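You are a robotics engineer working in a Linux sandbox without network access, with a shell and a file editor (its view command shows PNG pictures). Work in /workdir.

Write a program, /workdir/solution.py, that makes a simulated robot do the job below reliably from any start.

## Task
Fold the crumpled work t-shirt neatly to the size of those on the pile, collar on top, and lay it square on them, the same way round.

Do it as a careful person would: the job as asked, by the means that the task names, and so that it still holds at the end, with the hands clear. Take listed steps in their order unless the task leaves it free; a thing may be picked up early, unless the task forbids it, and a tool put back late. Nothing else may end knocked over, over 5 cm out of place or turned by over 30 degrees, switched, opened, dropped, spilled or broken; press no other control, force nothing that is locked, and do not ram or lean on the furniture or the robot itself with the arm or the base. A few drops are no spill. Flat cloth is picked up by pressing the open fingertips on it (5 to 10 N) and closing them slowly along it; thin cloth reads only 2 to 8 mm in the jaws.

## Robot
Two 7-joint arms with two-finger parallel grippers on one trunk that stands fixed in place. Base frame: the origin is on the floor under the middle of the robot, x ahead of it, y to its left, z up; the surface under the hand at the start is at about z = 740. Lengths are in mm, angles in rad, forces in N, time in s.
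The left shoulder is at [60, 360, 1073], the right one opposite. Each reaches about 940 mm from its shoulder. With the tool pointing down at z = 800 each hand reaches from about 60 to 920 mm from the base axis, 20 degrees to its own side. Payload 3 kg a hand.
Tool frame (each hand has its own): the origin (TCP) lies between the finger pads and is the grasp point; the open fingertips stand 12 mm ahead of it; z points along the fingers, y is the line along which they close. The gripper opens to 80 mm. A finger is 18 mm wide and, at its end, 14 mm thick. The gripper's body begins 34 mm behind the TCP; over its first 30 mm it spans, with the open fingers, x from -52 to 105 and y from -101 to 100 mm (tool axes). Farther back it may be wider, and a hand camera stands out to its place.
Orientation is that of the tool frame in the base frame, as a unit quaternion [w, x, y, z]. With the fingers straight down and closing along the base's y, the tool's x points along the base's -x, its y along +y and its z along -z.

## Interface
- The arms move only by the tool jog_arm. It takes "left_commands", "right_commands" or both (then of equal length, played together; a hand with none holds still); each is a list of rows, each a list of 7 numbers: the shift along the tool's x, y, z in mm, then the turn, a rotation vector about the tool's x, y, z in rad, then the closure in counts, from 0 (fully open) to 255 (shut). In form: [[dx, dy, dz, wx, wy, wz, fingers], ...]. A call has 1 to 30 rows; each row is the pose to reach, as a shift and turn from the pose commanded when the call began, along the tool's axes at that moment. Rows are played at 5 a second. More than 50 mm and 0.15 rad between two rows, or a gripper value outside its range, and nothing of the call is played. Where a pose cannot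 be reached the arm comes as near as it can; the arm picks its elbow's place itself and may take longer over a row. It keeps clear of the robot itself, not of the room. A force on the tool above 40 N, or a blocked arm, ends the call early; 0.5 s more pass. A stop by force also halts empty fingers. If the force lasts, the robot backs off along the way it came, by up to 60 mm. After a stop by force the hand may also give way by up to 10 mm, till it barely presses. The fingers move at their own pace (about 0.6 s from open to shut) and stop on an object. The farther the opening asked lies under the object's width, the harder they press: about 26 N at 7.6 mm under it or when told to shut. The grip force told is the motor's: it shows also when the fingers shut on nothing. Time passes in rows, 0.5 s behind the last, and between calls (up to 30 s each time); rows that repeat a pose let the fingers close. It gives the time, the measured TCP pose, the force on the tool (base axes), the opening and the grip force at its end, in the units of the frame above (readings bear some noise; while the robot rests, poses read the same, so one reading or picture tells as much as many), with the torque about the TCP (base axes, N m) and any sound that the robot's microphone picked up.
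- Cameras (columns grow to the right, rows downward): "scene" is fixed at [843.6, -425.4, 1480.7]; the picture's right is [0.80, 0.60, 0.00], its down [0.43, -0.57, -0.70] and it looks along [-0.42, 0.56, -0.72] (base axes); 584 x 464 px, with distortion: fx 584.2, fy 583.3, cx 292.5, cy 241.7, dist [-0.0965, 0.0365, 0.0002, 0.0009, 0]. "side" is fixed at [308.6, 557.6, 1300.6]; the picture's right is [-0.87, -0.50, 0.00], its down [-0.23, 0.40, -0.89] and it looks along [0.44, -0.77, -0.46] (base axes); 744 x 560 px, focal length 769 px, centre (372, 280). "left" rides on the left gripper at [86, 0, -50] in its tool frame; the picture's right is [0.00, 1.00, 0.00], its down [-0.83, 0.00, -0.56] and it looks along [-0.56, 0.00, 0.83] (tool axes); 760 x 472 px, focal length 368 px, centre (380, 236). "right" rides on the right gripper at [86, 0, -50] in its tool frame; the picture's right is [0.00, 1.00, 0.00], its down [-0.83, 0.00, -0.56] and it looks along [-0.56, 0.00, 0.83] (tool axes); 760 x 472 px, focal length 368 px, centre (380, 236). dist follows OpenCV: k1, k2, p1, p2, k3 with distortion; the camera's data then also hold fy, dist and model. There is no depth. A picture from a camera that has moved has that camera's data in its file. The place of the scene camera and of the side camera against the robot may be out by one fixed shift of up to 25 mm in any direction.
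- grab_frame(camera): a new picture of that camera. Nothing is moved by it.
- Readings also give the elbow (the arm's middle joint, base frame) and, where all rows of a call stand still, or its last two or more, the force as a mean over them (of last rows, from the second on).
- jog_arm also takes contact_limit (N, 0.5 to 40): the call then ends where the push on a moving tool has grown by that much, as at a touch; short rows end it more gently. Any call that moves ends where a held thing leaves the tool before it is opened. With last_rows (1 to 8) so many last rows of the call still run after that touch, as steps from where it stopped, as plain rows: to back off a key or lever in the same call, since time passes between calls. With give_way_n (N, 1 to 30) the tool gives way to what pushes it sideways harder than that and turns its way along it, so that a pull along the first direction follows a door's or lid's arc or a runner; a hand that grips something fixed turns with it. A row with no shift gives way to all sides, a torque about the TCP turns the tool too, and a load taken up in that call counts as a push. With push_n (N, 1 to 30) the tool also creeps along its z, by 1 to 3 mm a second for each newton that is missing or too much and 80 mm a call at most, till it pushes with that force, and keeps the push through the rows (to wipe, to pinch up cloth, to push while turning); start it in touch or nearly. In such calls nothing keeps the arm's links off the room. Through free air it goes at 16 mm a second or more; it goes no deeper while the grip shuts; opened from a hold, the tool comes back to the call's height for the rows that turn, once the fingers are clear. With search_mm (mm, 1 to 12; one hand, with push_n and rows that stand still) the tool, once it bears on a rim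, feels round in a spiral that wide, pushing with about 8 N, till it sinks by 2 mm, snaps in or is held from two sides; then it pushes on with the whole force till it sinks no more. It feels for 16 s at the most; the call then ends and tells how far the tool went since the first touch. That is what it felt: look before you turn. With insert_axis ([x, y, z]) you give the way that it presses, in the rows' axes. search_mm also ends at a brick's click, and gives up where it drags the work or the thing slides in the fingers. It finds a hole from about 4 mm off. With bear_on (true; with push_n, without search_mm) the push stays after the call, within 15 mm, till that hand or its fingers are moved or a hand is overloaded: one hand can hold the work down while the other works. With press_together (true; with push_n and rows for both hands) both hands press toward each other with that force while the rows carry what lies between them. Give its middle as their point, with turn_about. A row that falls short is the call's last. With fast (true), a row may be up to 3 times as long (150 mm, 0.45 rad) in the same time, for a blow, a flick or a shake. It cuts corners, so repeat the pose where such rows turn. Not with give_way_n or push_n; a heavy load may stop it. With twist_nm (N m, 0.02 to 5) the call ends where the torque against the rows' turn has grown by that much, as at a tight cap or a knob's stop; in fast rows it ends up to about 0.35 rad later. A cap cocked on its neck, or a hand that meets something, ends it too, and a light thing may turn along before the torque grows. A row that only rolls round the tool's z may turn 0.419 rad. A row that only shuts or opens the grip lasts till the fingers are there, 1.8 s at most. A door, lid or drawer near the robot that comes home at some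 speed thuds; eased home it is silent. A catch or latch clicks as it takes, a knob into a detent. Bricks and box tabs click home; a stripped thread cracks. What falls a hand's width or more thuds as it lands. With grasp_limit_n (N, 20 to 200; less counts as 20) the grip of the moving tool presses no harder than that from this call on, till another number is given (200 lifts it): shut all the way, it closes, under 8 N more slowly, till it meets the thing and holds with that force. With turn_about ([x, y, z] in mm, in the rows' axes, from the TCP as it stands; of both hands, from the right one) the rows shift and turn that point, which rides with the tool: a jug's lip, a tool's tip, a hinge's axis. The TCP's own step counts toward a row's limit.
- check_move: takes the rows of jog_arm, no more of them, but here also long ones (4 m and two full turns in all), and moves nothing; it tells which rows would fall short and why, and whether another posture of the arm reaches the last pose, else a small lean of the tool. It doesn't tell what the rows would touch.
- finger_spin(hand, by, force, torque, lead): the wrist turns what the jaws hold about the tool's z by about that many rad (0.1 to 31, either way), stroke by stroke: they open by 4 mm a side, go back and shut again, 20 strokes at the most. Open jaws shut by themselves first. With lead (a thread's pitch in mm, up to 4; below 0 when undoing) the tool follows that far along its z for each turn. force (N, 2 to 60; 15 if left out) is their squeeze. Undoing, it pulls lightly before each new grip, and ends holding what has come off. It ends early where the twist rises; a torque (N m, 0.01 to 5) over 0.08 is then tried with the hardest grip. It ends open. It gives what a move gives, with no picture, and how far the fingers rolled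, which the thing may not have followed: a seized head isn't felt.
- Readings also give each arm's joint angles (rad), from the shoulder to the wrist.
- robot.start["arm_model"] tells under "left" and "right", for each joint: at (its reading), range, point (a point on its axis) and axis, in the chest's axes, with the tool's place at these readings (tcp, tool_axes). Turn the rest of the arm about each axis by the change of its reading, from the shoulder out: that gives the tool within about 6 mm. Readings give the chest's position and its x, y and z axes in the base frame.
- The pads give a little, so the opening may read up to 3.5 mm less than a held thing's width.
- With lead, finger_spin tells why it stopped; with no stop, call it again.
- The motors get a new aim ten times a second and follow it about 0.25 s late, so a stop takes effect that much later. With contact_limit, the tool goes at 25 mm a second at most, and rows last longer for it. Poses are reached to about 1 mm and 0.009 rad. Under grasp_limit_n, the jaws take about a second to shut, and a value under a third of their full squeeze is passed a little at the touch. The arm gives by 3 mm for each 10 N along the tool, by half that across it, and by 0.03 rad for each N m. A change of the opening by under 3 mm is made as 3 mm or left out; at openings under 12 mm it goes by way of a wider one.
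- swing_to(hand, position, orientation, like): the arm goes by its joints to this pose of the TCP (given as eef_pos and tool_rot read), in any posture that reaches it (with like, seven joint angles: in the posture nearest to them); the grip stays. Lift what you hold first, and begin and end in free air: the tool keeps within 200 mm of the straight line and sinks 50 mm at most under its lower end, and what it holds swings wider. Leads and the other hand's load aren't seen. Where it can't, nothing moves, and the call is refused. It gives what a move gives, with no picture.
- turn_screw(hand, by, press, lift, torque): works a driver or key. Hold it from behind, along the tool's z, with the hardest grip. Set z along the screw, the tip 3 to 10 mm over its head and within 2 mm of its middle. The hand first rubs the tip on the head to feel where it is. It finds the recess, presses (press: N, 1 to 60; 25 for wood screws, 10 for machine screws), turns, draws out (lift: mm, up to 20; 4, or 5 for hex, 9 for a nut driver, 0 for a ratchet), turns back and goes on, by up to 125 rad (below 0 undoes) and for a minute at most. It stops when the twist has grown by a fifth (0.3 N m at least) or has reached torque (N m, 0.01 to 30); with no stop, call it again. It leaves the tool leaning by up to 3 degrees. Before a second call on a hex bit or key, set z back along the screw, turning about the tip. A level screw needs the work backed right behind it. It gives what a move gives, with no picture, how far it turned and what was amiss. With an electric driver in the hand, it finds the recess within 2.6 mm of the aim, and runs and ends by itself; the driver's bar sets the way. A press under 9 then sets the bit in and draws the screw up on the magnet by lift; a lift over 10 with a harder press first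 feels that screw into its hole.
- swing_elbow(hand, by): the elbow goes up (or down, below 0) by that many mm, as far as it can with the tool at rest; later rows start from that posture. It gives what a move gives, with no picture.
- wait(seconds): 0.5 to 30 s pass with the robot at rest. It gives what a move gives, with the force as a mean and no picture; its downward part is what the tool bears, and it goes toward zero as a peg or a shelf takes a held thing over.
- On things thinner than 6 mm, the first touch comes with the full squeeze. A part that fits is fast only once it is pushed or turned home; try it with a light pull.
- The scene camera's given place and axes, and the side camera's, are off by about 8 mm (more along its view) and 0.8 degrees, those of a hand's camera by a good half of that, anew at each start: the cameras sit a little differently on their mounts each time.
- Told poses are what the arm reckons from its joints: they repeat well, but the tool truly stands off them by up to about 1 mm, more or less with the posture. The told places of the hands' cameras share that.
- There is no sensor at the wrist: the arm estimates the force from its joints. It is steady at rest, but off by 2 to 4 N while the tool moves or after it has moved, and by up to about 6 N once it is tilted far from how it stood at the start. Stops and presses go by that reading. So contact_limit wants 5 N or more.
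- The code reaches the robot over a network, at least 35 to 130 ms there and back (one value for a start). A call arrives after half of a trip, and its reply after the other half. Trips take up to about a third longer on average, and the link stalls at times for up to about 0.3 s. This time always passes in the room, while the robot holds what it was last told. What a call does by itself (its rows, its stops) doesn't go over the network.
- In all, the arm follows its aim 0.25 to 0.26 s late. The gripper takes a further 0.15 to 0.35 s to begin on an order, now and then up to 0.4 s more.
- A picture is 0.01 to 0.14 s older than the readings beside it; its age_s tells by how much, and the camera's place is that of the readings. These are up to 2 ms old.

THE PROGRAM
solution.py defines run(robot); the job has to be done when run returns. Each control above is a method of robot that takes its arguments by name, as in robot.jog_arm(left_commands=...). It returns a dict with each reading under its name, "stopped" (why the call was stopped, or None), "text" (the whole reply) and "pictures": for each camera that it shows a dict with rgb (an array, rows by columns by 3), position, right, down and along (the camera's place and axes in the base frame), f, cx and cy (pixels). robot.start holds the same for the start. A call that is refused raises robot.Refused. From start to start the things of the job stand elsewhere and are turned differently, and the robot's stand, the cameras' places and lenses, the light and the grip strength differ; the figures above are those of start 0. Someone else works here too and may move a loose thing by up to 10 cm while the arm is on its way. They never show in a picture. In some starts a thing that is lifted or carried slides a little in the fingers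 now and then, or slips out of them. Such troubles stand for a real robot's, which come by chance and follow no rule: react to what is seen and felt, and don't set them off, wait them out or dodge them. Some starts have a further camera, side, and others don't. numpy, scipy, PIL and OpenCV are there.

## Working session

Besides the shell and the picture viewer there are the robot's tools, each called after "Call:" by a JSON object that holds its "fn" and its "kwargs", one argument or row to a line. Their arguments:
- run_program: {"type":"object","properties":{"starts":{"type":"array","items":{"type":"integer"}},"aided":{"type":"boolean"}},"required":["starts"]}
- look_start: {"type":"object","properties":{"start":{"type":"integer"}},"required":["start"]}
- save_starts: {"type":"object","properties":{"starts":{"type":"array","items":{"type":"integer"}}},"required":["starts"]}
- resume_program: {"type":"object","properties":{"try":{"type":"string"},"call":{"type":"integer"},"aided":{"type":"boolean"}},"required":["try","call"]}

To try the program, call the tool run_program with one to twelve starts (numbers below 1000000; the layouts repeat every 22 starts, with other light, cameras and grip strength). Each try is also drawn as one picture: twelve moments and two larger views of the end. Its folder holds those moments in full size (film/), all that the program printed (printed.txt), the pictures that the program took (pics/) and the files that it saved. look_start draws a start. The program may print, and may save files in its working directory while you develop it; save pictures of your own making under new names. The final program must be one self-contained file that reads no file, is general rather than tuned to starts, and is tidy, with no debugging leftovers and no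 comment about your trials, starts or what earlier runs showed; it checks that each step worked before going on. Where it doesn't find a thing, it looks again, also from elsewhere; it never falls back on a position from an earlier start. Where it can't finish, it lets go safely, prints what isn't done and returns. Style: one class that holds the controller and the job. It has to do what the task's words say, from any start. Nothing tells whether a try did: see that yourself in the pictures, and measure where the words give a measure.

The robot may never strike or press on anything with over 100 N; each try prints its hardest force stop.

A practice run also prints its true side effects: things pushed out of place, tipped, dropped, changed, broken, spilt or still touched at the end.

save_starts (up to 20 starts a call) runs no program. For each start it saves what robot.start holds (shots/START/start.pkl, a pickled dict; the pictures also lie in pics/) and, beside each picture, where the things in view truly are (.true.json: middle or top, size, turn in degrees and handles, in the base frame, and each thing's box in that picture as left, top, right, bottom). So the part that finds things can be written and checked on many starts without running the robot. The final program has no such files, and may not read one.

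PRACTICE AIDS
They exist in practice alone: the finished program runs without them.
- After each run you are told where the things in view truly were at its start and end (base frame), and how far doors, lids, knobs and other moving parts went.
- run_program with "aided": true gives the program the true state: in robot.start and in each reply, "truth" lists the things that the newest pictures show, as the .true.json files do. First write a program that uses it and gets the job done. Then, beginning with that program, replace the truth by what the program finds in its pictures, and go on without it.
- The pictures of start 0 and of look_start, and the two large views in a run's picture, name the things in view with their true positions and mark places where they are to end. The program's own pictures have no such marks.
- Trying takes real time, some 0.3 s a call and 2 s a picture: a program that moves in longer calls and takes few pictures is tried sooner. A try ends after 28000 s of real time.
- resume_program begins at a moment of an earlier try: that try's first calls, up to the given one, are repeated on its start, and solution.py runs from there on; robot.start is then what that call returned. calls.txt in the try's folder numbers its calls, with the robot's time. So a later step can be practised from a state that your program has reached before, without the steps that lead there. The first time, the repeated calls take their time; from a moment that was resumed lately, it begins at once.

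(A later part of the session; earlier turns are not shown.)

```bash
cd /workdir; ls; ls dev; ls runs | tail -20; cat dev/base.py
```

```text
dev
pics
runs
shots
solution.py
start0
tmp
base.py
e1.py
e10.py
e11.py
e12.py
e13.py
e14.py
e15.py
e16.py
e17.py
e18.py
e19.py
e2.py
e20.py
e21.py
e22.py
e23.py
e24.py
e25.py
e26.py
e27.py
e28.py
e29.py
e3.py
e30.py
e31.py
e32.py
e33.py
e4.py
e5.py
e6.py
e7.py
e8.py
e9.py
kin.py
last.sh
mk.sh
mont.py
ortho.py
ov.py
sv.py
top.sh
035_start1
036_start1
037_start1
038_start1
039_start1
040_start1
041_start1
042_start1
043_start0
043_start10
043_start12
043_start14
043_start15
043_start16
043_start19
043_start2
043_start21
043_start4
043_start6
043_start7
import time, json, pickle
import numpy as np, cv2
from scipy.spatial.transform import Rotation, Slerp
DOWN=np.diag([-1.,1,-1])
HANDS=('left','right')
def rz(d): return Rotation.from_euler('z',d,degrees=True).as_matrix()
def tool(yaw=0,tilt=0,az=0):
    a=np.radians(az)
    return Rotation.from_rotvec(np.array([np.sin(a),-np.cos(a),0])*np.radians(tilt)).as_matrix()@rz(yaw)@DOWN
class B:
    def __init__(s,robot):
        s.robot=robot; s.r=robot.start; s.t0=time.time(); s.n=0
        s.grip={h:(255 if s.r[h+'_grip_width']<15 else int(round(255*(1-s.r[h+'_grip_width']/80)))) for h in HANDS}
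    def pos(s,h): return np.array(s.r[h+'_eef_pos'],float)
    def rot(s,h):
        w,x,y,z=s.r[h+'_tool_rot']; return Rotation.from_quat([x,y,z,w]).as_matrix()
    def show(s,tag=''):
        r=s.r
        print(f"[{r['clock']:.1f} real {time.time()-s.t0:.0f}] {tag} stop={r['stopped']}",*[f"{h[0]}:{r[h+'_eef_pos']} F{r[h+'_ft_force']} w{r[h+'_grip_width']}" for h in HANDS],flush=True)
    def play(s,tracks,tag='',**kw):
        n=len(next(iter(tracks.values())))
        for k in range(0,n,30):
            cmd={}
            for h,tr in tracks.items():
                p0,R0=s.pos(h),s.rot(h)
                cmd[h+'_commands']=[[*map(float,R0.T@(p-p0)),*map(float,Rotation.from_matrix(R0.T@R).as_rotvec()),int(g)] for p,R,g in tr[k:k+30]]
                s.grip[h]=tr[k:k+30][-1][2]
            s.r=s.robot.jog_arm(**cmd,**kw)
            s.show(tag)
            if s.r['stopped']: break
        return s.r
    def move(s,left=None,right=None,step=45,turn=.13,tag='',**kw):
        """waypoints: (pos, R or None, grip or None)"""
        goals={h:(w if isinstance(w,list) else [w]) for h,w in (('left',left),('right',right)) if w is not None}
        cur={h:(s.pos(h),s.rot(h),s.grip[h]) for h in goals}
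        tracks={h:[] for h in goals}
        for i in range(len(next(iter(goals.values())))):
            nxt={}
            n=1
            for h in goals:
                w=list(goals[h][i])+[None,None]
                nxt[h]=(cur[h][0] if w[0] is None else np.array(w[0],float),cur[h][1] if w[1] is None else w[1],cur[h][2] if w[2] is None else w[2])
                n=max(n,int(np.ceil(np.linalg.norm(nxt[h][0]-cur[h][0])/step)),int(np.ceil(Rotation.from_matrix(cur[h][1].T@nxt[h][1]).magnitude()/turn)))
            for h in goals:
                a,b=cur[h],nxt[h]; rv=Rotation.from_matrix(a[1].T@b[1]).as_rotvec()
                for k in range(1,n+1):
                    t=k/n
                    tracks[h].append((a[0]+t*(b[0]-a[0]),a[1]@Rotation.from_rotvec(t*rv).as_matrix(),round(a[2]+t*(b[2]-a[2]))))
            cur=nxt
        return s.play(tracks,tag,**kw)
    def hold(s,grips,tag='',**kw):
        cmd={h+'_commands':[[0,0,0,0,0,0,int(g)] for g in gs] for h,gs in grips.items()}
        for h,gs in grips.items(): s.grip[h]=int(gs[-1])
        s.r=s.robot.jog_arm(**cmd,**kw); s.show(tag); return s.r
    def pic(s,*cams):
        out=[]
        for c in cams:
            t=time.time(); r=s.robot.grab_frame(camera=c); out.append(r['pictures'][c])
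        return out
    def truth(s):
        for t in s.r.get('truth',[]): print('   ',t)
    def pinch(s,goals,opening=40,push=7,z=742,n=3,clear=6,check=True):
        """goals: hand -> (xy, R)"""
        g=int(255*(1-opening/80))
        def at(xy,R,h): return np.array([xy[0],xy[1],z+h])-12*R[:,2]
        s.move(**{h:[(at(xy,R,70),R,g),(at(xy,R,35),R,g),(at(xy,R,15),R,g),(at(xy,R,clear),R,g)] for h,(xy,R) in goals.items()},tag='above')
        s.hold({h:[g]*4 for h in goals},push_n=push,tag='press')
        s.hold({h:list(np.linspace(g,255,n))+[255]*2 for h in goals},push_n=push,tag='close')
        if check and min(s.r[h+'_grip_width'] for h in goals)<.7: raise SystemExit('missed')
    def over(s,h='right',p=None):
        p=p or ([480,-60,1350] if h=='right' else [480,200,1350])
        s.move(**{h:(p,tool(0,-15))},tag='over',step=48); return s.pic(h)[0]
    def own(s):
        t=[t for t in s.r.get('truth',[]) if 'own_corners' in t]
        return np.array(t[0]['own_corners']) if t else None
    def tpic(s,*cams):
        for c in cams:
            r=s.robot.grab_frame(camera=c)
            t=[t for t in r.get('truth',[]) if 'own_corners' in t]
            if t: s.T=t[0]; s.C=np.array(t[0]['own_corners']); print('   truth',c,t[0]['own_corners'],t[0]['neck'],t[0]['lies_open'],t[0]['top_z'])
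    def arc(s,start,end,height,R,n=6,z0=757,z1=768):
        out=[]
        for k in range(1,n+1):
            t=(1-np.cos(np.pi*k/n))/2
            p=np.array(start,float)*(1-t)+np.array(end,float)*t
            out.append(([p[0],p[1],z0+(z1-z0)*t+height*np.sin(np.pi*k/n)],R(t) if callable(R) else R))
        return out
    def let_go(s,hands=HANDS,g=140,up=80):
        s.move(**{h:[(None,None,g)]*3+[(s.pos(h)+[0,0,up],)] for h in hands},tag='let go')
    def look(s,y=0):
        s.move(left=([430,480,1150],tool(-45,0),0),right=([500,y,1330],tool(0,-15),0),tag='look')
        s.tpic('right')
    def swing(s,h,p,R):
        sg=1 if h=='right' else -1
        az=np.arctan2(p[1]+360*sg,p[0]-60); yaw=np.arctan2(-R[0,1],R[1,1])
        x,y,z,w=Rotation.from_matrix(R).as_quat()
        s.r=s.robot.swing_to(hand=h,position=[float(v) for v in p],orientation=[w,x,y,z],like=[sg*az,.5,0,2,0,.9,sg*(az-yaw)])
        s.show('swing'); print('    ',s.r[h+'_joint angles'])
    def tension(s):
        s.hold({'left':[255]*3,'right':[255]*3},tag='still')
        T=(s.r['right_ft_force'][1]-s.r['left_ft_force'][1])/2
        print('   T',np.linalg.norm(s.pos('left')-s.pos('right')).round(),round(T,1)); return T
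```

```bash
cd /workdir; head -30 runs/043_start0/printed.txt; cat dev/e33.py; ls runs/043_start0 runs/043_start0/pics
```

```text
[2.8 real 1] far stop=None l:[613.3, 281.7, 1044.3] F[-2.0, 0.8, -1.2] w80.0 r:[850.5, -333.6, 1019.8] F[-0.5, 0.8, -0.3] w80.0
   >> ['right hand out of reach, approached as far as the arm can: row 8 (row 8: the arm is stretched; short by 24.0 mm and 0.0 rad)', "right joints allow a turn about the tool's z of: [2.094, -3.665]"]
[4.0 real 2] zero stop=None l:[613.3, 281.7, 1044.3] F[-2.0, 0.6, -1.2] w80.0 r:[850.4, -333.6, 1019.9] F[-0.7, 0.8, -0.1] w80.0
   >> ["right joints allow a turn about the tool's z of: [2.094, -3.665]"]
[6.8 real 3] back stop=None l:[613.3, 281.7, 1044.4] F[-2.9, -0.6, -1.2] w80.0 r:[700.2, -359.7, 1000.0] F[0.1, -1.1, 0.0] w80.0
   >> ["right joints allow a turn about the tool's z of: [2.094, -3.84]"]
[9.5 real 5] fast stop=None l:[613.1, 281.1, 1044.5] F[0.0, 0.7, -1.2] w80.0 r:[501.0, -1.6, 1332.4] F[0.2, 0.7, 0.4] w80.0
   >> ["right joints allow a turn about the tool's z of: [1.396, -4.538]"]
[11.4 real 6] zero stop=None l:[613.4, 281.7, 1044.2] F[0.2, 0.5, -0.7] w80.0 r:[500.6, -1.9, 1332.1] F[0.8, 0.7, 0.2] w80.0
   >> ["right joints allow a turn about the tool's z of: [1.396, -4.538]"]
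{'stopped': None, 'text': 'right hand would fall short: row 2 (row 2: the arm is stretched; short by 594.0 mm and 0.0 rad; no clear posture reaches the last pose from here)', 'right hand would fall short': 'row 2 (row 2: the arm is stretched; short by 594.0 mm and 0.0 rad; no clear posture reaches the last pose from here)', 'truth': [{'name': 'blue work t-shirt', 'centre': [704.0, 23.0, 752.0], 'corners': [[854.0, 215.0, 742.0], [707.0, 310.0, 758.0], [548.0, -189.0, 750.0], [758.0, -225.0, 753.0]], 'top_z': 792.0, 'own_corners': [[614.0, -223.0, 741.0], [780.0, -123.0, 742.0], [794.0, 165.0, 744.0], [648.0, -180.0, 741.0]], 'lies_open': 0.33, 'neck': [828.0, 139.0, 742.0]}], 'pictures': {}}
{'stopped': None, 'text': 'every row is in reach', 'every row is in reach': '', 'truth': [{'name': 'blue work t-shirt', 'centre': [704.0, 23.0, 752.0], 'corners': [[854.0, 215.0, 742.0], [707.0, 310.0, 758.0], [548.0, -189.0, 750.0], [758.0, -225.0, 753.0]], 'top_z': 792.0, 'own_corners': [[614.0, -223.0, 741.0], [780.0, -123.0, 742.0], [794.0, 165.0, 744.0], [648.0, -180.0, 741.0]], 'lies_open': 0.33, 'neck': [828.0, 139.0, 742.0]}], 'pictures': {}}
[13.9 real 8] swing stop=None l:[429.7, 479.7, 1150.1] F[-0.6, 1.3, 0.2] w80.0 r:[500.2, -2.0, 1332.5] F[0.8, 0.4, 0.2] w80.0
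     [-0.293, -0.539, -0.019, 2.396, -0.005, 1.281, -1.091]
[16.7 real 10] swing stop=None l:[430.0, 480.0, 1150.0] F[-0.9, -1.2, 0.1] w80.0 r:[540.4, -449.1, 1330.2] F[0.6, 0.0, -0.1] w80.0
     [-0.127, -0.042, -0.044, 1.419, -0.024, 1.902, -0.18]
Traceback (most recent call last):
  File "solution.py", line 115, in run
    b.swing('right',[540,y,1330],tool(0,-8)); b.pic('right')
    ~~~~~~~^^^^^^^^^^^^^^^^^^^^^^^^^^^^^^^^^
  File "solution.py", line 97, in swing
    s.r=s.robot.swing_to(hand=h,position=[float(v) for v in p],orientation=[w,x,y,z],like=[sg*az,.5,0,2,0,.9,sg*(az-yaw)])
        ~~~~~~~~~~~~~~~~^^^^^^^^^^^^^^^^^^^^^^^^^^^^^^^^^^^^^^^^^^^^^^^^^^^^^^^^^^^^^^^^^^^^^^^^^^^^^^^^^^^^^^^^^^^^^^^^^^
def run(robot):
    b=B(robot)
    def tail(r): print('   >>',[l for l in r['text'].splitlines() if ':' not in l[:22] or 'row' in l][-4:])
    b.move(right=([1000,-360,1000],tool(0)),tag='far'); tail(b.r)
    b.hold({'right':[0]*3},tag='zero'); tail(b.r)
    b.move(right=([700,-360,1000],tool(0)),tag='back'); tail(b.r)
    b.move(right=([500,0,1330],tool(0,-15)),step=49,turn=.149,tag='fast'); tail(b.r)
    b.hold({'right':[0]*3},tag='zero'); tail(b.r)
    print(robot.check_move(right_commands=[[0,0,300,0,0,0,0],[-900,0,300,0,0,0,0]]))
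    print(robot.check_move(right_commands=[[0,0,100,0,0,0,0]]))
    b.swing('left',[430,480,1150],tool(-45))
    for y in (-450,150):
        b.swing('right',[540,y,1330],tool(0,-8)); b.pic('right')
    b.swing('right',[430,-480,1150],tool(45))
    b.swing('left',[540,150,1330],tool(0,-8)); b.pic('left')
    print(list(b.r.keys()))
runs/043_start0:
calls.txt
film
film.png
pics
printed.txt
solution.py

runs/043_start0/pics:
000_left.json
000_left.png
000_right.json
000_right.png
000_scene.json
000_scene.png
000_side.json
000_side.png
012_right.json
012_right.png
```

```bash
cd /workdir; for r in 008 009 010 011; do echo "=== $r"; sed -n '/^def run/,$p' runs/${r}_start1/solution.py; done; for e in 13 25 26; do echo "=== e$e"; cat dev/e$e.py; done
```

```text
=== 008
def run(robot):
    b=B(robot)
    b.move(left=([600,255,900],tool(-90)),right=([450,-300,1150],tool(0)),tag='up')
    b.pinch({'left':((603,255),tool(-90))},opening=50,clear=10)
    b.move(left=[([600,255,1000],),([580,200,1300],tool(-90,45,-20)),([560,150,1690],tool(-90,85,-20))],tag='lift')
    b.move(right=([450,-400,1150],tool(90,55,90)),tag='look')
    b.pic('right'); b.truth()
    b.move(left=[([560,120,1600],),([560,380,1380],tool(-90,60,0))],right=[([450,-300,1150],tool(70,20,90)),([560,-60,1100],tool(90,0))],tag='lay')
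    b.pic('right','scene'); b.truth()
=== 009
def run(robot):
    b=B(robot)
    b.move(left=([560,130,1420],tool(-90,60,-20)),right=([520,-150,1000],tool(90,0)),tag='back')
    b.move(left=[([560,130,1400],),([560,130,1380],),([560,130,1360],),([560,380,1150],tool(-90,45,0))],step=40,tag='lay')
    b.move(right=([540,60,950],tool(90,0)),tag='look')
    b.tpic('right','scene')
    c=b.C[0]
    b.pinch({'right':((c[0],c[1]+30),tool(90))},opening=40)
    b.move(right=([c[0],c[1]+30,830],),tag='lift')
    b.tpic('right')
=== 010
def run(robot):
    b=B(robot)
    b.move(left=([560,380,1150],None,0),right=([540,50,1000],),tag='open')
    b.move(left=[([500,450,1150],tool(-90,45,0)),([480,480,1150],tool(-90,45,-30)),([450,450,1100],tool(-90,55,-90))],
           right=[([560,0,1200],tool(90,20,20)),([570,-80,1450],tool(90,55,20)),([580,-120,1720],tool(90,88,20))],tag='lift')
    b.tpic('left','scene')
    low=b.C[np.argmin(b.C[:,2])]
    z=1720-(low[2]-740)-20
    b.move(right=[([560,30,z],tool(90,85,30)),([560,30,z-30]+np.array([0,-100,0]),),([560,-270,z-160],tool(90,75,10))],left=[([480,400,1100],tool(-90,30,-90)),([520,300,1050],tool(-90,0,-90)),([560,100,980],tool(-90,0,-90))],step=40,tag='lay')
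    b.tpic('left','scene')
=== 011
def run(robot):
    b=B(robot)
    b.pinch({'left':((592,52),tool(-90))},opening=36)
    b.move(left=[([580,80,900],),([480,400,1300],tool(-90,30,-90))],right=[([540,-280,1280],),([480,-270,1300],tool(90,30,90))],tag='lift')
    b.tpic('scene','side')
    b.move(left=[([400,400,1250],),([400,400,1050],),([850,400,790],tool(-90,20,0)),([870,400,760],)],right=[([400,-270,1250],),([400,-270,1050],),([850,-270,790],tool(90,20,0)),([870,-270,760],)],tag='lay')
    b.move(left=[(None,None,150),(None,None,150),([850,400,850],),([500,400,1200],tool(0,-10))],right=[(None,None,150),(None,None,150),([850,-270,850],),([500,-100,1330],tool(0,-15))],tag='off')
    b.tpic('right','side')
=== e13
def run(robot):
    b=B(robot)
    b.move(left=([560,210,950],tool(-45),170),right=([800,-270,950],tool(0,5),170),tag='pre')
    b.pinch({'left':((558,216),tool(-20)),'right':((868,-268),tool(0,10))},opening=40,n=3)
    b.move(left=[([570,230,850],),([560,330,1150],tool(-90,20,-90)),([450,330,1300],tool(-90,30,-90))],right=[([850,-260,850],),([600,-220,1150],tool(60,20,90)),([450,-220,1300],tool(90,30,90))],tag='lift')
    for y in (345,360,372,384,396,408):
        b.move(left=([450,y,1300],),right=([450,-220,1300],),step=6,tag='stretch')
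        b.hold({'left':[255]*3,'right':[255]*3},tag='still')
        T=(b.r['right_ft_force'][1]-b.r['left_ft_force'][1])/2
        print('   T',y+220,T)
        if T>5: break
    b.tpic('scene','side')
=== e25
def run(robot):
    b=B(robot)
    yl,yr=325,-280
    def both(xl,zl,xr,zr,t=None):
        return ([xl,yl,zl],None if t is None else tool(-90,t,0)),([xr,yr,zr],None if t is None else tool(90,t,0))
    def go(P,**k): b.move(left=[p[0] for p in P],right=[p[1] for p in P],**k)
    go([both(480,1370,480,1385,30),both(880,1370,880,1385,65)],step=45,tag='out')
    b.tpic('side')
    go([both(945,1290,945,1305,70)],step=25,tag='out')
    b.tpic('side')
    go([both(860,1180,860,1195,45),both(520,830,515,835,0),both(390,775,362,775,0)],step=35,tag='lay')
    b.tpic('side')
    go([both(400,800,385,815),both(445,812,440,835),both(490,795,505,800),both(505,772,528,772)],step=20,tag='fold')
    b.let_go(g=150)
    b.look(0)
=== e26
def run(robot):
    b=B(robot)
    R=tool(0,10)
    b.move(left=([780,300,900],R,127),right=([790,-255,900],R,127),tag='pre')
    b.pinch({'left':((790,298),R),'right':((808,-252),R)},opening=40,n=3)
    yl,yr=318,-252
    def both(xl,zl,xr,zr,t=None):
        return ([xl,yl,zl],None if t is None else tool(0,t,0)),([xr,yr,zr],None if t is None else tool(0,t,0))
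    def go(P,**k): b.move(left=[p[0] for p in P],right=[p[1] for p in P],**k)
    go([both(780,850,795,850),both(620,1150,620,1160,20),both(640,1370,640,1385,30)],tag='up')
    b.tension()
    yl=330
    go([both(640,1370,640,1385,30)],step=6); b.tension()
    b.tpic('scene')
    go([both(880,1370,880,1385,65),both(945,1290,945,1305,70)],step=35,tag='out')
    go([both(860,1180,860,1195,45),both(520,830,510,835,0),both(375,775,345,775,0)],step=35,tag='lay')
    b.tpic('side')
    go([both(385,800,368,815),both(430,812,425,840),both(470,795,500,805,-15),both(490,772,525,772,-15)],step=20,tag='fold')
    b.let_go(g=150)
    b.look(0)
```

```bash
cd /workdir; for e in 27 28 29 30 31 32; do echo "=== e$e"; cat dev/e$e.py; done; cat dev/ortho.py dev/sv.py dev/ov.py dev/kin.py dev/mont.py
```

```text
=== e27
def run(robot):
    b=B(robot)
    R=tool(0,20); R2=tool(0,10)
    b.move(left=([840,240,900],R,127),right=([780,-262,900],R2,127),tag='pre')
    b.pinch({'left':((885,240),R),'right':((792,-268),R2)},opening=40,n=2)
    b.move(left=b.arc((885,245),(512,265),165,lambda t:tool(0,20-40*t),n=8),right=b.arc((792,-272),(592,-285),85,lambda t:tool(0,10-30*t),n=8),step=30,tag='fold')
    b.let_go(g=150)
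    b.look(0)
=== e28
def run(robot):
    b=B(robot)
    R=tool(0,20); R2=tool(0,10)
    b.move(left=([840,240,900],R,127),right=([780,-262,900],R2,127),tag='pre')
    b.pinch({'left':((885,240),R),'right':((792,-268),R2)},opening=40,n=2)
    b.move(left=b.arc((885,245),(565,272),140,lambda t:tool(0,20-40*t),n=8),right=b.arc((792,-272),(630,-285),70,lambda t:tool(0,10-30*t),n=8),step=30,tag='fold')
    b.let_go(g=150)
    b.look(0)
    RL,RR=tool(90,25,-90),tool(180,0,0)
    b.swing('right',[680,-255,860],RR); b.swing('left',[450,60,900],RL)
    b.move(left=([448,-238,840],),tag='pre')
    if b.pos('left')[1]>-230: return
    b.pinch({'right':((680,-258),RR),'left':((448,-238),RL)},opening=40,n=2,z=745)
    b.move(right=[([680,-265,790],),([680,-325,790],)],left=[([448,-245,790],),([448,-305,790],)],step=20,tag='drag')
    b.tpic('side')
    b.move(right=[([680,-290,830],),([680,-200,860],),([680,100,850],tool(180,25,50)),([680,200,810],tool(180,35,50)),([680,215,795],)],left=[([448,-270,830],),([448,-180,860],),([448,100,850],),([448,185,810],),([448,200,795],)],step=30,tag='over')
    b.tpic('side')
    b.let_go()
    b.swing('left',[430,480,1150],tool(-45)); b.swing('right',[500,0,1320],tool(0,-15))
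    b.look(0)
=== e29
def run(robot):
    b=B(robot)
    RL,RR=tool(-179,0,0),tool(20,15,20)
    b.swing('right',[445,-250,900],RR); b.swing('left',[685,-52,840],RL)
    b.move(right=([445,-52,830],),tag='pre')
    if b.pos('right')[1]<-60: return
    b.pinch({'left':((685,-54),RL),'right':((445,-52),RR)},opening=56,n=3,z=748)
    def pair(x,y,z,a,tl,tr,w=120):
        c,s_=np.cos(np.radians(a)),np.sin(np.radians(a))
        return ([x+w*c,y+w*s_,z],tool(-179+a*.99,*tl)),([x-w*c,y-w*s_,z],tool(20+a*.78,*tr))
    def go(P,**k): b.move(left=[p[0] for p in P],right=[p[1] for p in P],**k)
    go([pair(565,-45,800,0,(0,0),(15,20)),pair(565,0,900,0,(0,0),(20,60)),pair(565,100,1050,10,(0,0),(25,70)),pair(565,130,1170,25,(0,0),(20,60))],step=30,tag='up')
    b.tpic('side')
    go([pair(580,80,1200,55,(0,0),(10,60)),pair(620,0,1200,90,(10,0),(10,0)),pair(850,0,1190,90,(35,0),(35,0))],step=35,tag='turn')
    b.tpic('side')
    go([pair(860,0,1130,90,(35,0),(35,0)),pair(800,0,1060,90,(25,0),(25,0)),pair(520,0,800,90,(0,0),(0,0)),pair(480,0,775,90,(0,0),(0,0))],step=25,tag='lay')
    b.let_go()
    b.look(0)
=== e30
def run(robot):
    b=B(robot)
    R=tool(0)
    b.move(right=[([720,-540,900],R,0),([720,-540,797],)],tag='pre')
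    b.hold({'right':[0]*5},push_n=15,tag='press')
    b.move(right=(b.pos('right')+[-40,60,0],),step=12,push_n=15,tag='drag')
    b.move(right=(b.pos('right')+[-20,60,0],tool(-11)),step=12,push_n=15,tag='drag')
    b.move(right=[(b.pos('right')+[0,0,60],),([480,-300,1200],tool(0,-15))],tag='off')
    r=robot.grab_frame(camera='right'); print(r['truth'])
    robot.grab_frame(camera='side')
=== e31
def run(robot):
    b=B(robot)
    b.move(right=([480,-450,1200],tool(0,-15)),tag='look'); b.pic('right')
    R=tool(101)
    d=np.array([-np.sin(np.radians(11)),np.cos(np.radians(11)),0])
    p=np.array([735,-542,757.])-175*d
    b.move(right=[(p+[0,0,120],R,0),(p,)],tag='pre')
    for k in range(1,7):
        b.move(right=(p+d*20*k,),step=5,tag='push',contact_limit=25)
        if b.r['stopped']: break
    b.move(right=[(b.pos('right')-10*d,),(b.pos('right')-10*d+[0,0,60],),([480,-450,1200],tool(0,-15))],tag='off')
    r=robot.grab_frame(camera='right'); print(r['truth'])
=== e32
def run(robot):
    b=B(robot)
    R=tool(0,20); R2=tool(0,10)
    b.move(left=([840,230,900],R,127),right=([700,-262,950],R2,127),tag='pre')
    b.pinch({'left':((893,228),R)},opening=40,n=2)
    b.move(left=b.arc((893,228),(735,190),70,lambda t:tool(0,20-40*t),n=6),step=30,tag='sleeve')
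    b.let_go(['left'],g=127)
    b.move(left=([700,318,950],tool(0)),tag='pre'); b.tpic('left')
    b.pinch({'left':((752,318),R2),'right':((792,-268),R2)},opening=40,n=2)
    b.move(left=[([752,335,770],)]+b.arc((752,335),(660,338),40,lambda t:tool(0,10-30*t),n=6,z0=770),right=[([792,-283,770],)]+b.arc((792,-283),(602,-285),75,lambda t:tool(0,10-30*t),n=6,z0=770),step=25,tag='fold')
    b.tension()
    b.let_go(g=150)
    b.look(0)
    RL,RR=tool(90,25,-90),tool(180,0,0)
    b.swing('right',[668,-255,860],RR); b.swing('left',[450,60,900],RL)
    b.move(left=([448,-238,840],),tag='pre')
    if b.pos('left')[1]>-230: return
    b.pinch({'right':((670,-260),RR),'left':((448,-238),RL)},opening=40,n=2,z=745)
    b.move(right=[([670,-250,800],),([670,-170,850],),([670,0,830],tool(180,15,50)),([670,50,790],)],left=[([448,-230,800],),([448,-150,850],),([448,0,830],),([448,45,790],)],step=30,tag='over')
    b.let_go()
    b.swing('left',[430,480,1150],tool(-45)); b.swing('right',[500,0,1320],tool(0,-15))
    b.look(0)
import cv2,numpy as np,json,pickle
X0,X1,Y0,Y1=200,1350,-900,900
def load(png):
    c=json.load(open(png[:-4]+'.json')); c={k:(np.array(v) if isinstance(v,list) else v) for k,v in c.items()}
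    c['rgb']=cv2.imread(png)[:,:,::-1]; return c
def project(c,P):
    d=P-c['position']; z=d@c['along']; x=d@c['right']/z; y=d@c['down']/z
    ok=z>10
    if 'dist' in c:
        k1,k2,p1,p2,k3=c['dist']; r=x*x+y*y; s=1+k1*r+k2*r*r+k3*r**3
        ok&=r<1
        x,y=x*s+2*p1*x*y+p2*(r+2*x*x),y*s+p1*(r+2*y*y)+2*p2*x*y
    return np.where(ok,c['f']*x+c['cx'],-99),np.where(ok,c.get('fy',c['f'])*y+c['cy'],-99)
def ortho(c,z=742,res=2,box=(X0,X1,Y0,Y1)):
    xs=np.arange(box[1],box[0],-res); ys=np.arange(box[3],box[2],-res)
    P=np.stack(list(np.meshgrid(xs,ys,indexing='ij'))+[np.full((len(xs),len(ys)),z)],-1).astype(float)
    u,v=project(c,P)
    return cv2.remap(np.ascontiguousarray(c['rgb']),(u-.5).astype('f4'),(v-.5).astype('f4'),cv2.INTER_LINEAR)
def grid(im,res=2,box=(X0,X1,Y0,Y1),step=100):
    im=im.copy(); o=im.copy()
    for x in range(int(np.ceil(box[0]/step))*step,int(box[1]),step):
        r=int((box[1]-x)/res); cv2.line(o,(0,r),(im.shape[1],r),(255,255,0),1); cv2.putText(im,str(x),(2,r-2),0,.35,(255,255,0))
    for y in range(int(np.ceil(box[2]/step))*step,int(box[3]),step):
        r=int((box[3]-y)/res); cv2.line(o,(r,0),(r,im.shape[0]),(255,255,0),1); cv2.putText(im,str(y),(r+2,10),0,.35,(255,255,0))
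    return cv2.addWeighted(im,.8,o,.2,0)
import sys,glob,cv2,numpy as np
sys.path.insert(0,'/workdir/dev')
from ortho import *
d=sorted(glob.glob('/workdir/runs/*'))[-1]
y0,y1=(float(a) for a in sys.argv[1:3]) if len(sys.argv)>2 else (-400,450)
res=float(sys.argv[3]) if len(sys.argv)>3 else 1.3
box=(370,1010,y0,y1)
fs=[f for f in sorted(glob.glob(d+'/pics/*.png')) if '/000_' not in f]
top=[grid(ortho(load(f),745,res,box),res,box,100)[:,:,::-1] for f in fs if 'right' in f or 'left' in f]
side=[cv2.resize(cv2.imread(f),(320,244),interpolation=cv2.INTER_AREA) for f in fs if '_s' in f.split('/')[-1]]
rows=[]
for k in range(0,len(top),2): rows.append(np.hstack(top[k:k+2]))
for k in range(0,len(side),4): rows.append(np.hstack(side[k:k+4]))
w=max(r.shape[1] for r in rows)
cv2.imwrite('/workdir/tmp/v.png',np.vstack([np.pad(r,((0,0),(0,w-r.shape[1]),(0,0))) for r in rows]))
print(d,open(d+'/calls.txt').read().splitlines()[-1])
import sys; sys.path.insert(0,'/workdir/dev')
from ortho import *
from mont import mont
# usage: ov.py cols res x0 x1 y0 y1 z files...
cols=int(sys.argv[1]);res=float(sys.argv[2]);box=tuple(map(float,sys.argv[3:7]));z=float(sys.argv[7])
ims=[]
for f in sys.argv[8:]:
    im=grid(ortho(load(f),z,res,box),res,box,50 if res<1 else 100)[:,:,::-1].copy()
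    cv2.putText(im,f.split('/')[-1][:-4],(40,28),0,.5,(255,255,255),1); ims.append(im)
mont(ims,cols,ims[0].shape[1])
import numpy as np,pickle
from scipy.spatial.transform import Rotation as Rot
def rod(a,t):
    K=np.array([[0,-a[2],a[1]],[a[2],0,-a[0]],[-a[1],a[0],0]])
    return np.eye(3)+np.sin(t)*K+(1-np.cos(t))*K@K
class Arm:
    def __init__(s,start,hand):
        m=start['arm_model'][hand]; s.at=np.array(m['at']); s.rng=np.array(m['range'])
        s.pt=np.array(m['point'])+start['chest position']; s.ax=np.array(m['axis']); s.ax/=np.linalg.norm(s.ax,axis=1)[:,None]
        s.tcp=np.array(m['tcp'])+start['chest position']; s.R=np.array(m['tool_axes']).T
    def fk(s,q):
        R=np.eye(3);t=np.zeros(3);P=[];A=[]
        for i in range(7):
            P.append(R@s.pt[i]+t);A.append(R@s.ax[i])
            r=rod(s.ax[i],q[i]-s.at[i]); t=t+R@(s.pt[i]-r@s.pt[i]); R=R@r
        return R@s.tcp+t,R@s.R,np.array(P),np.array(A)
    def ik(s,p,R,q=None,n=150):
        q=s.at.copy() if q is None else q.copy()
        for _ in range(n):
            t,r,P,A=s.fk(q)
            e=np.r_[(p-t)/300,Rot.from_matrix(R@r.T).as_rotvec()]
            if np.abs(e).max()<1e-3: break
            J=np.vstack([np.cross(A,t-P).T/300,A.T])
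            d=J.T@np.linalg.solve(J@J.T+0.003*np.eye(6),e)
            d*=min(1,.3/np.abs(d).max())
            q=np.clip(q+d,s.rng[:,0],s.rng[:,1])
        return q,np.abs(e).max()*300
DOWN=np.diag([-1.,1,-1])
def tool(yaw=0,tilt=0,az=0):
    a=np.radians(az)
    return rod(np.array([np.sin(a),-np.cos(a),0]),np.radians(tilt))@rod(np.array([0,0,1.]),np.radians(yaw))@DOWN
import sys,cv2,numpy as np
def mont(files,cols,w,out='/workdir/tmp/v.png'):
    ims=[]
    for f in files:
        im=cv2.imread(f) if isinstance(f,str) else f
        im=cv2.resize(im,(w,int(im.shape[0]*w/im.shape[1])),interpolation=cv2.INTER_AREA)
        if isinstance(f,str): cv2.putText(im,f.split('/')[-1][:-4],(5,15),0,.5,(0,255,255),1)
        ims.append(im)
    h=max(i.shape[0] for i in ims)
    ims=[np.pad(i,((0,h-i.shape[0]),(0,0),(0,0))) for i in ims]
    while len(ims)%cols: ims.append(ims[0]*0)
    cv2.imwrite(out,np.vstack([np.hstack(ims[r:r+cols]) for r in range(0,len(ims),cols)]))
if __name__=='__main__': mont(sys.argv[3:],int(sys.argv[1]),int(sys.argv[2]))
```

View /workdir/start0/pics/000_scene.png

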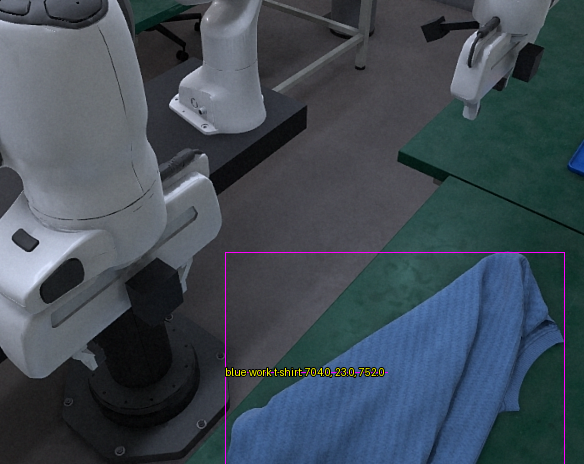

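```bash
cd /workdir; python3 dev/mont.py 3 500 runs/043_start*/pics/012_right.png; cat shots/1/pics/000_right.true.json | head -50; ls shots/1 shots/1/pics; cat runs/011_start1/calls.txt | cut -c1-150
```

```text
{"time_s": 0.0, "things": [{"name": "blue work t-shirt", "centre": [597.0, -1.0, 752.0], "corners": [[722.0, 208.0, 742.0], [565.0, 285.0, 758.0], [469.0, -231.0, 750.0], [681.0, -240.0, 753.0]], "top_z": 792.0, "own_corners": [[538.0, -256.0, 741.0], [691.0, -136.0, 742.0], [669.0, 151.0, 744.0], [567.0, -210.0, 741.0]], "lies_open": 0.33, "neck": [706.0, 130.0, 742.0], "box": [387, 70, 760, 282]}]}shots/1:
pics
start.pkl

shots/1/pics:
000_left.json
000_left.png
000_left.true.json
000_right.json
000_right.png
000_right.true.json
000_scene.json
000_scene.png
000_scene.true.json
000_side.json
000_side.png
000_side.true.json
1 3.2 s jog_arm
2 4.7 s jog_arm
3 6.1 s jog_arm
4 9.4 s jog_arm
5 14.4 s jog_arm
6 17.8 s jog_arm
7 17.8 s grab_frame
8 21.5 s jog_arm
9 21.6 s grab_frame
10 21.6 s grab_frame
11 23.8 s jog_arm
12 26.7 s jog_arm
13 28.3 s jog_arm
14 28.4 s grab_frame
15 28.4 s grab_frame
16 30.4 s jog_arm
17 31.8 s jog_arm
18 35.5 s jog_arm
19 36.6 s jog_arm
20 36.7 s grab_frame
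21 38.3 s jog_arm
22 42.6 s jog_arm
23 42.6 s grab_frame
24 42.7 s grab_frame
25 47.3 s jog_arm
26 47.4 s grab_frame
27 47.5 s grab_frame
28 49.4 s jog_arm
29 50.8 s jog_arm
30 53.5 s jog_arm
31 58.3 s jog_arm
32 58.4 s grab_frame
33 58.4 s grab_frame
34 63.4 s jog_arm
35 68.3 s jog_arm
36 68.4 s grab_frame
37 68.5 s grab_frame
```

View /workdir/tmp/v.png

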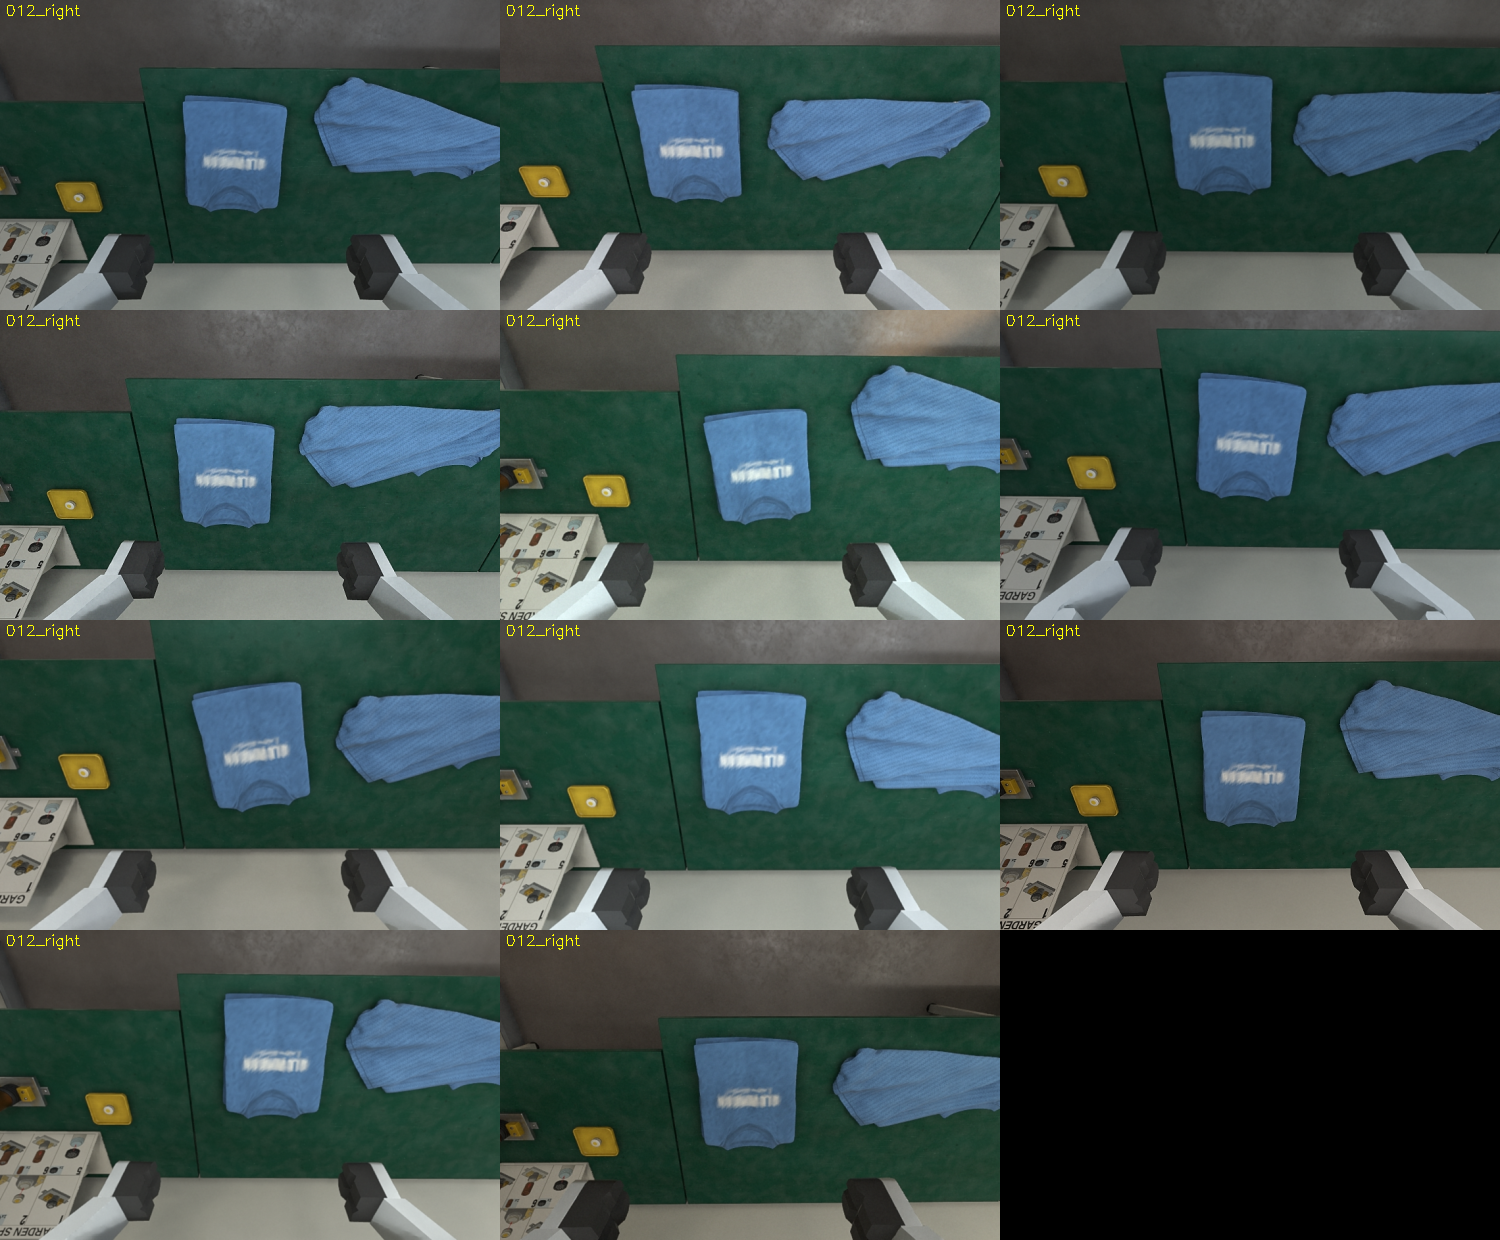

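```bash
cd /workdir; for r in 011 035 036 038 039 042; do echo $r $(ls runs/${r}_start1/pics/*.png | xargs -n1 basename | grep -v ^000 | tr '\n' ' '); done; python3 dev/ov.py 3 1.7 300 1020 -420 480 745 runs/011_start1/pics/036_right.png $(ls runs/035_start1/pics/*right.png | tail -1) $(ls runs/036_start1/pics/*right.png | tail -1) $(ls runs/042_start1/pics/*right.png | tail -2 | head -1) $(ls runs/038_start1/pics/*right.png | tail -1) $(ls runs/039_start1/pics/*right.png | tail -1)
```

```text
011 038_scene.png 044_scene.png 045_side.png 049_right.png 050_side.png
035 080_side.png 083_side.png 086_side.png 091_right.png
036 092_right.png 103_scene.png 107_side.png 112_right.png
038 115_right.png 125_right.png 134_side.png 137_side.png 143_right.png
039 144_right.png 153_side.png 155_side.png 160_right.png
042 115_right.png 124_left.png 134_right.png 149_right.pngTraceback (most recent call last):
  File "/workdir/dev/ov.py", line 8, in <module>
    im=grid(ortho(load(f),z,res,box),res,box,50 if res<1 else 100)[:,:,::-1].copy()
                  ~~~~^^^
  File "/workdir/dev/ortho.py", line 4, in load
    c=json.load(open(png[:-4]+'.json')); c={k:(np.array(v) if isinstance(v,list) else v) for k,v in c.items()}
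                ~~~~^^^^^^^^^^^^^^^^^^
FileNotFoundError: [Errno 2] No such file or directory: 'runs/011_start1/pics/036_right.json'
```

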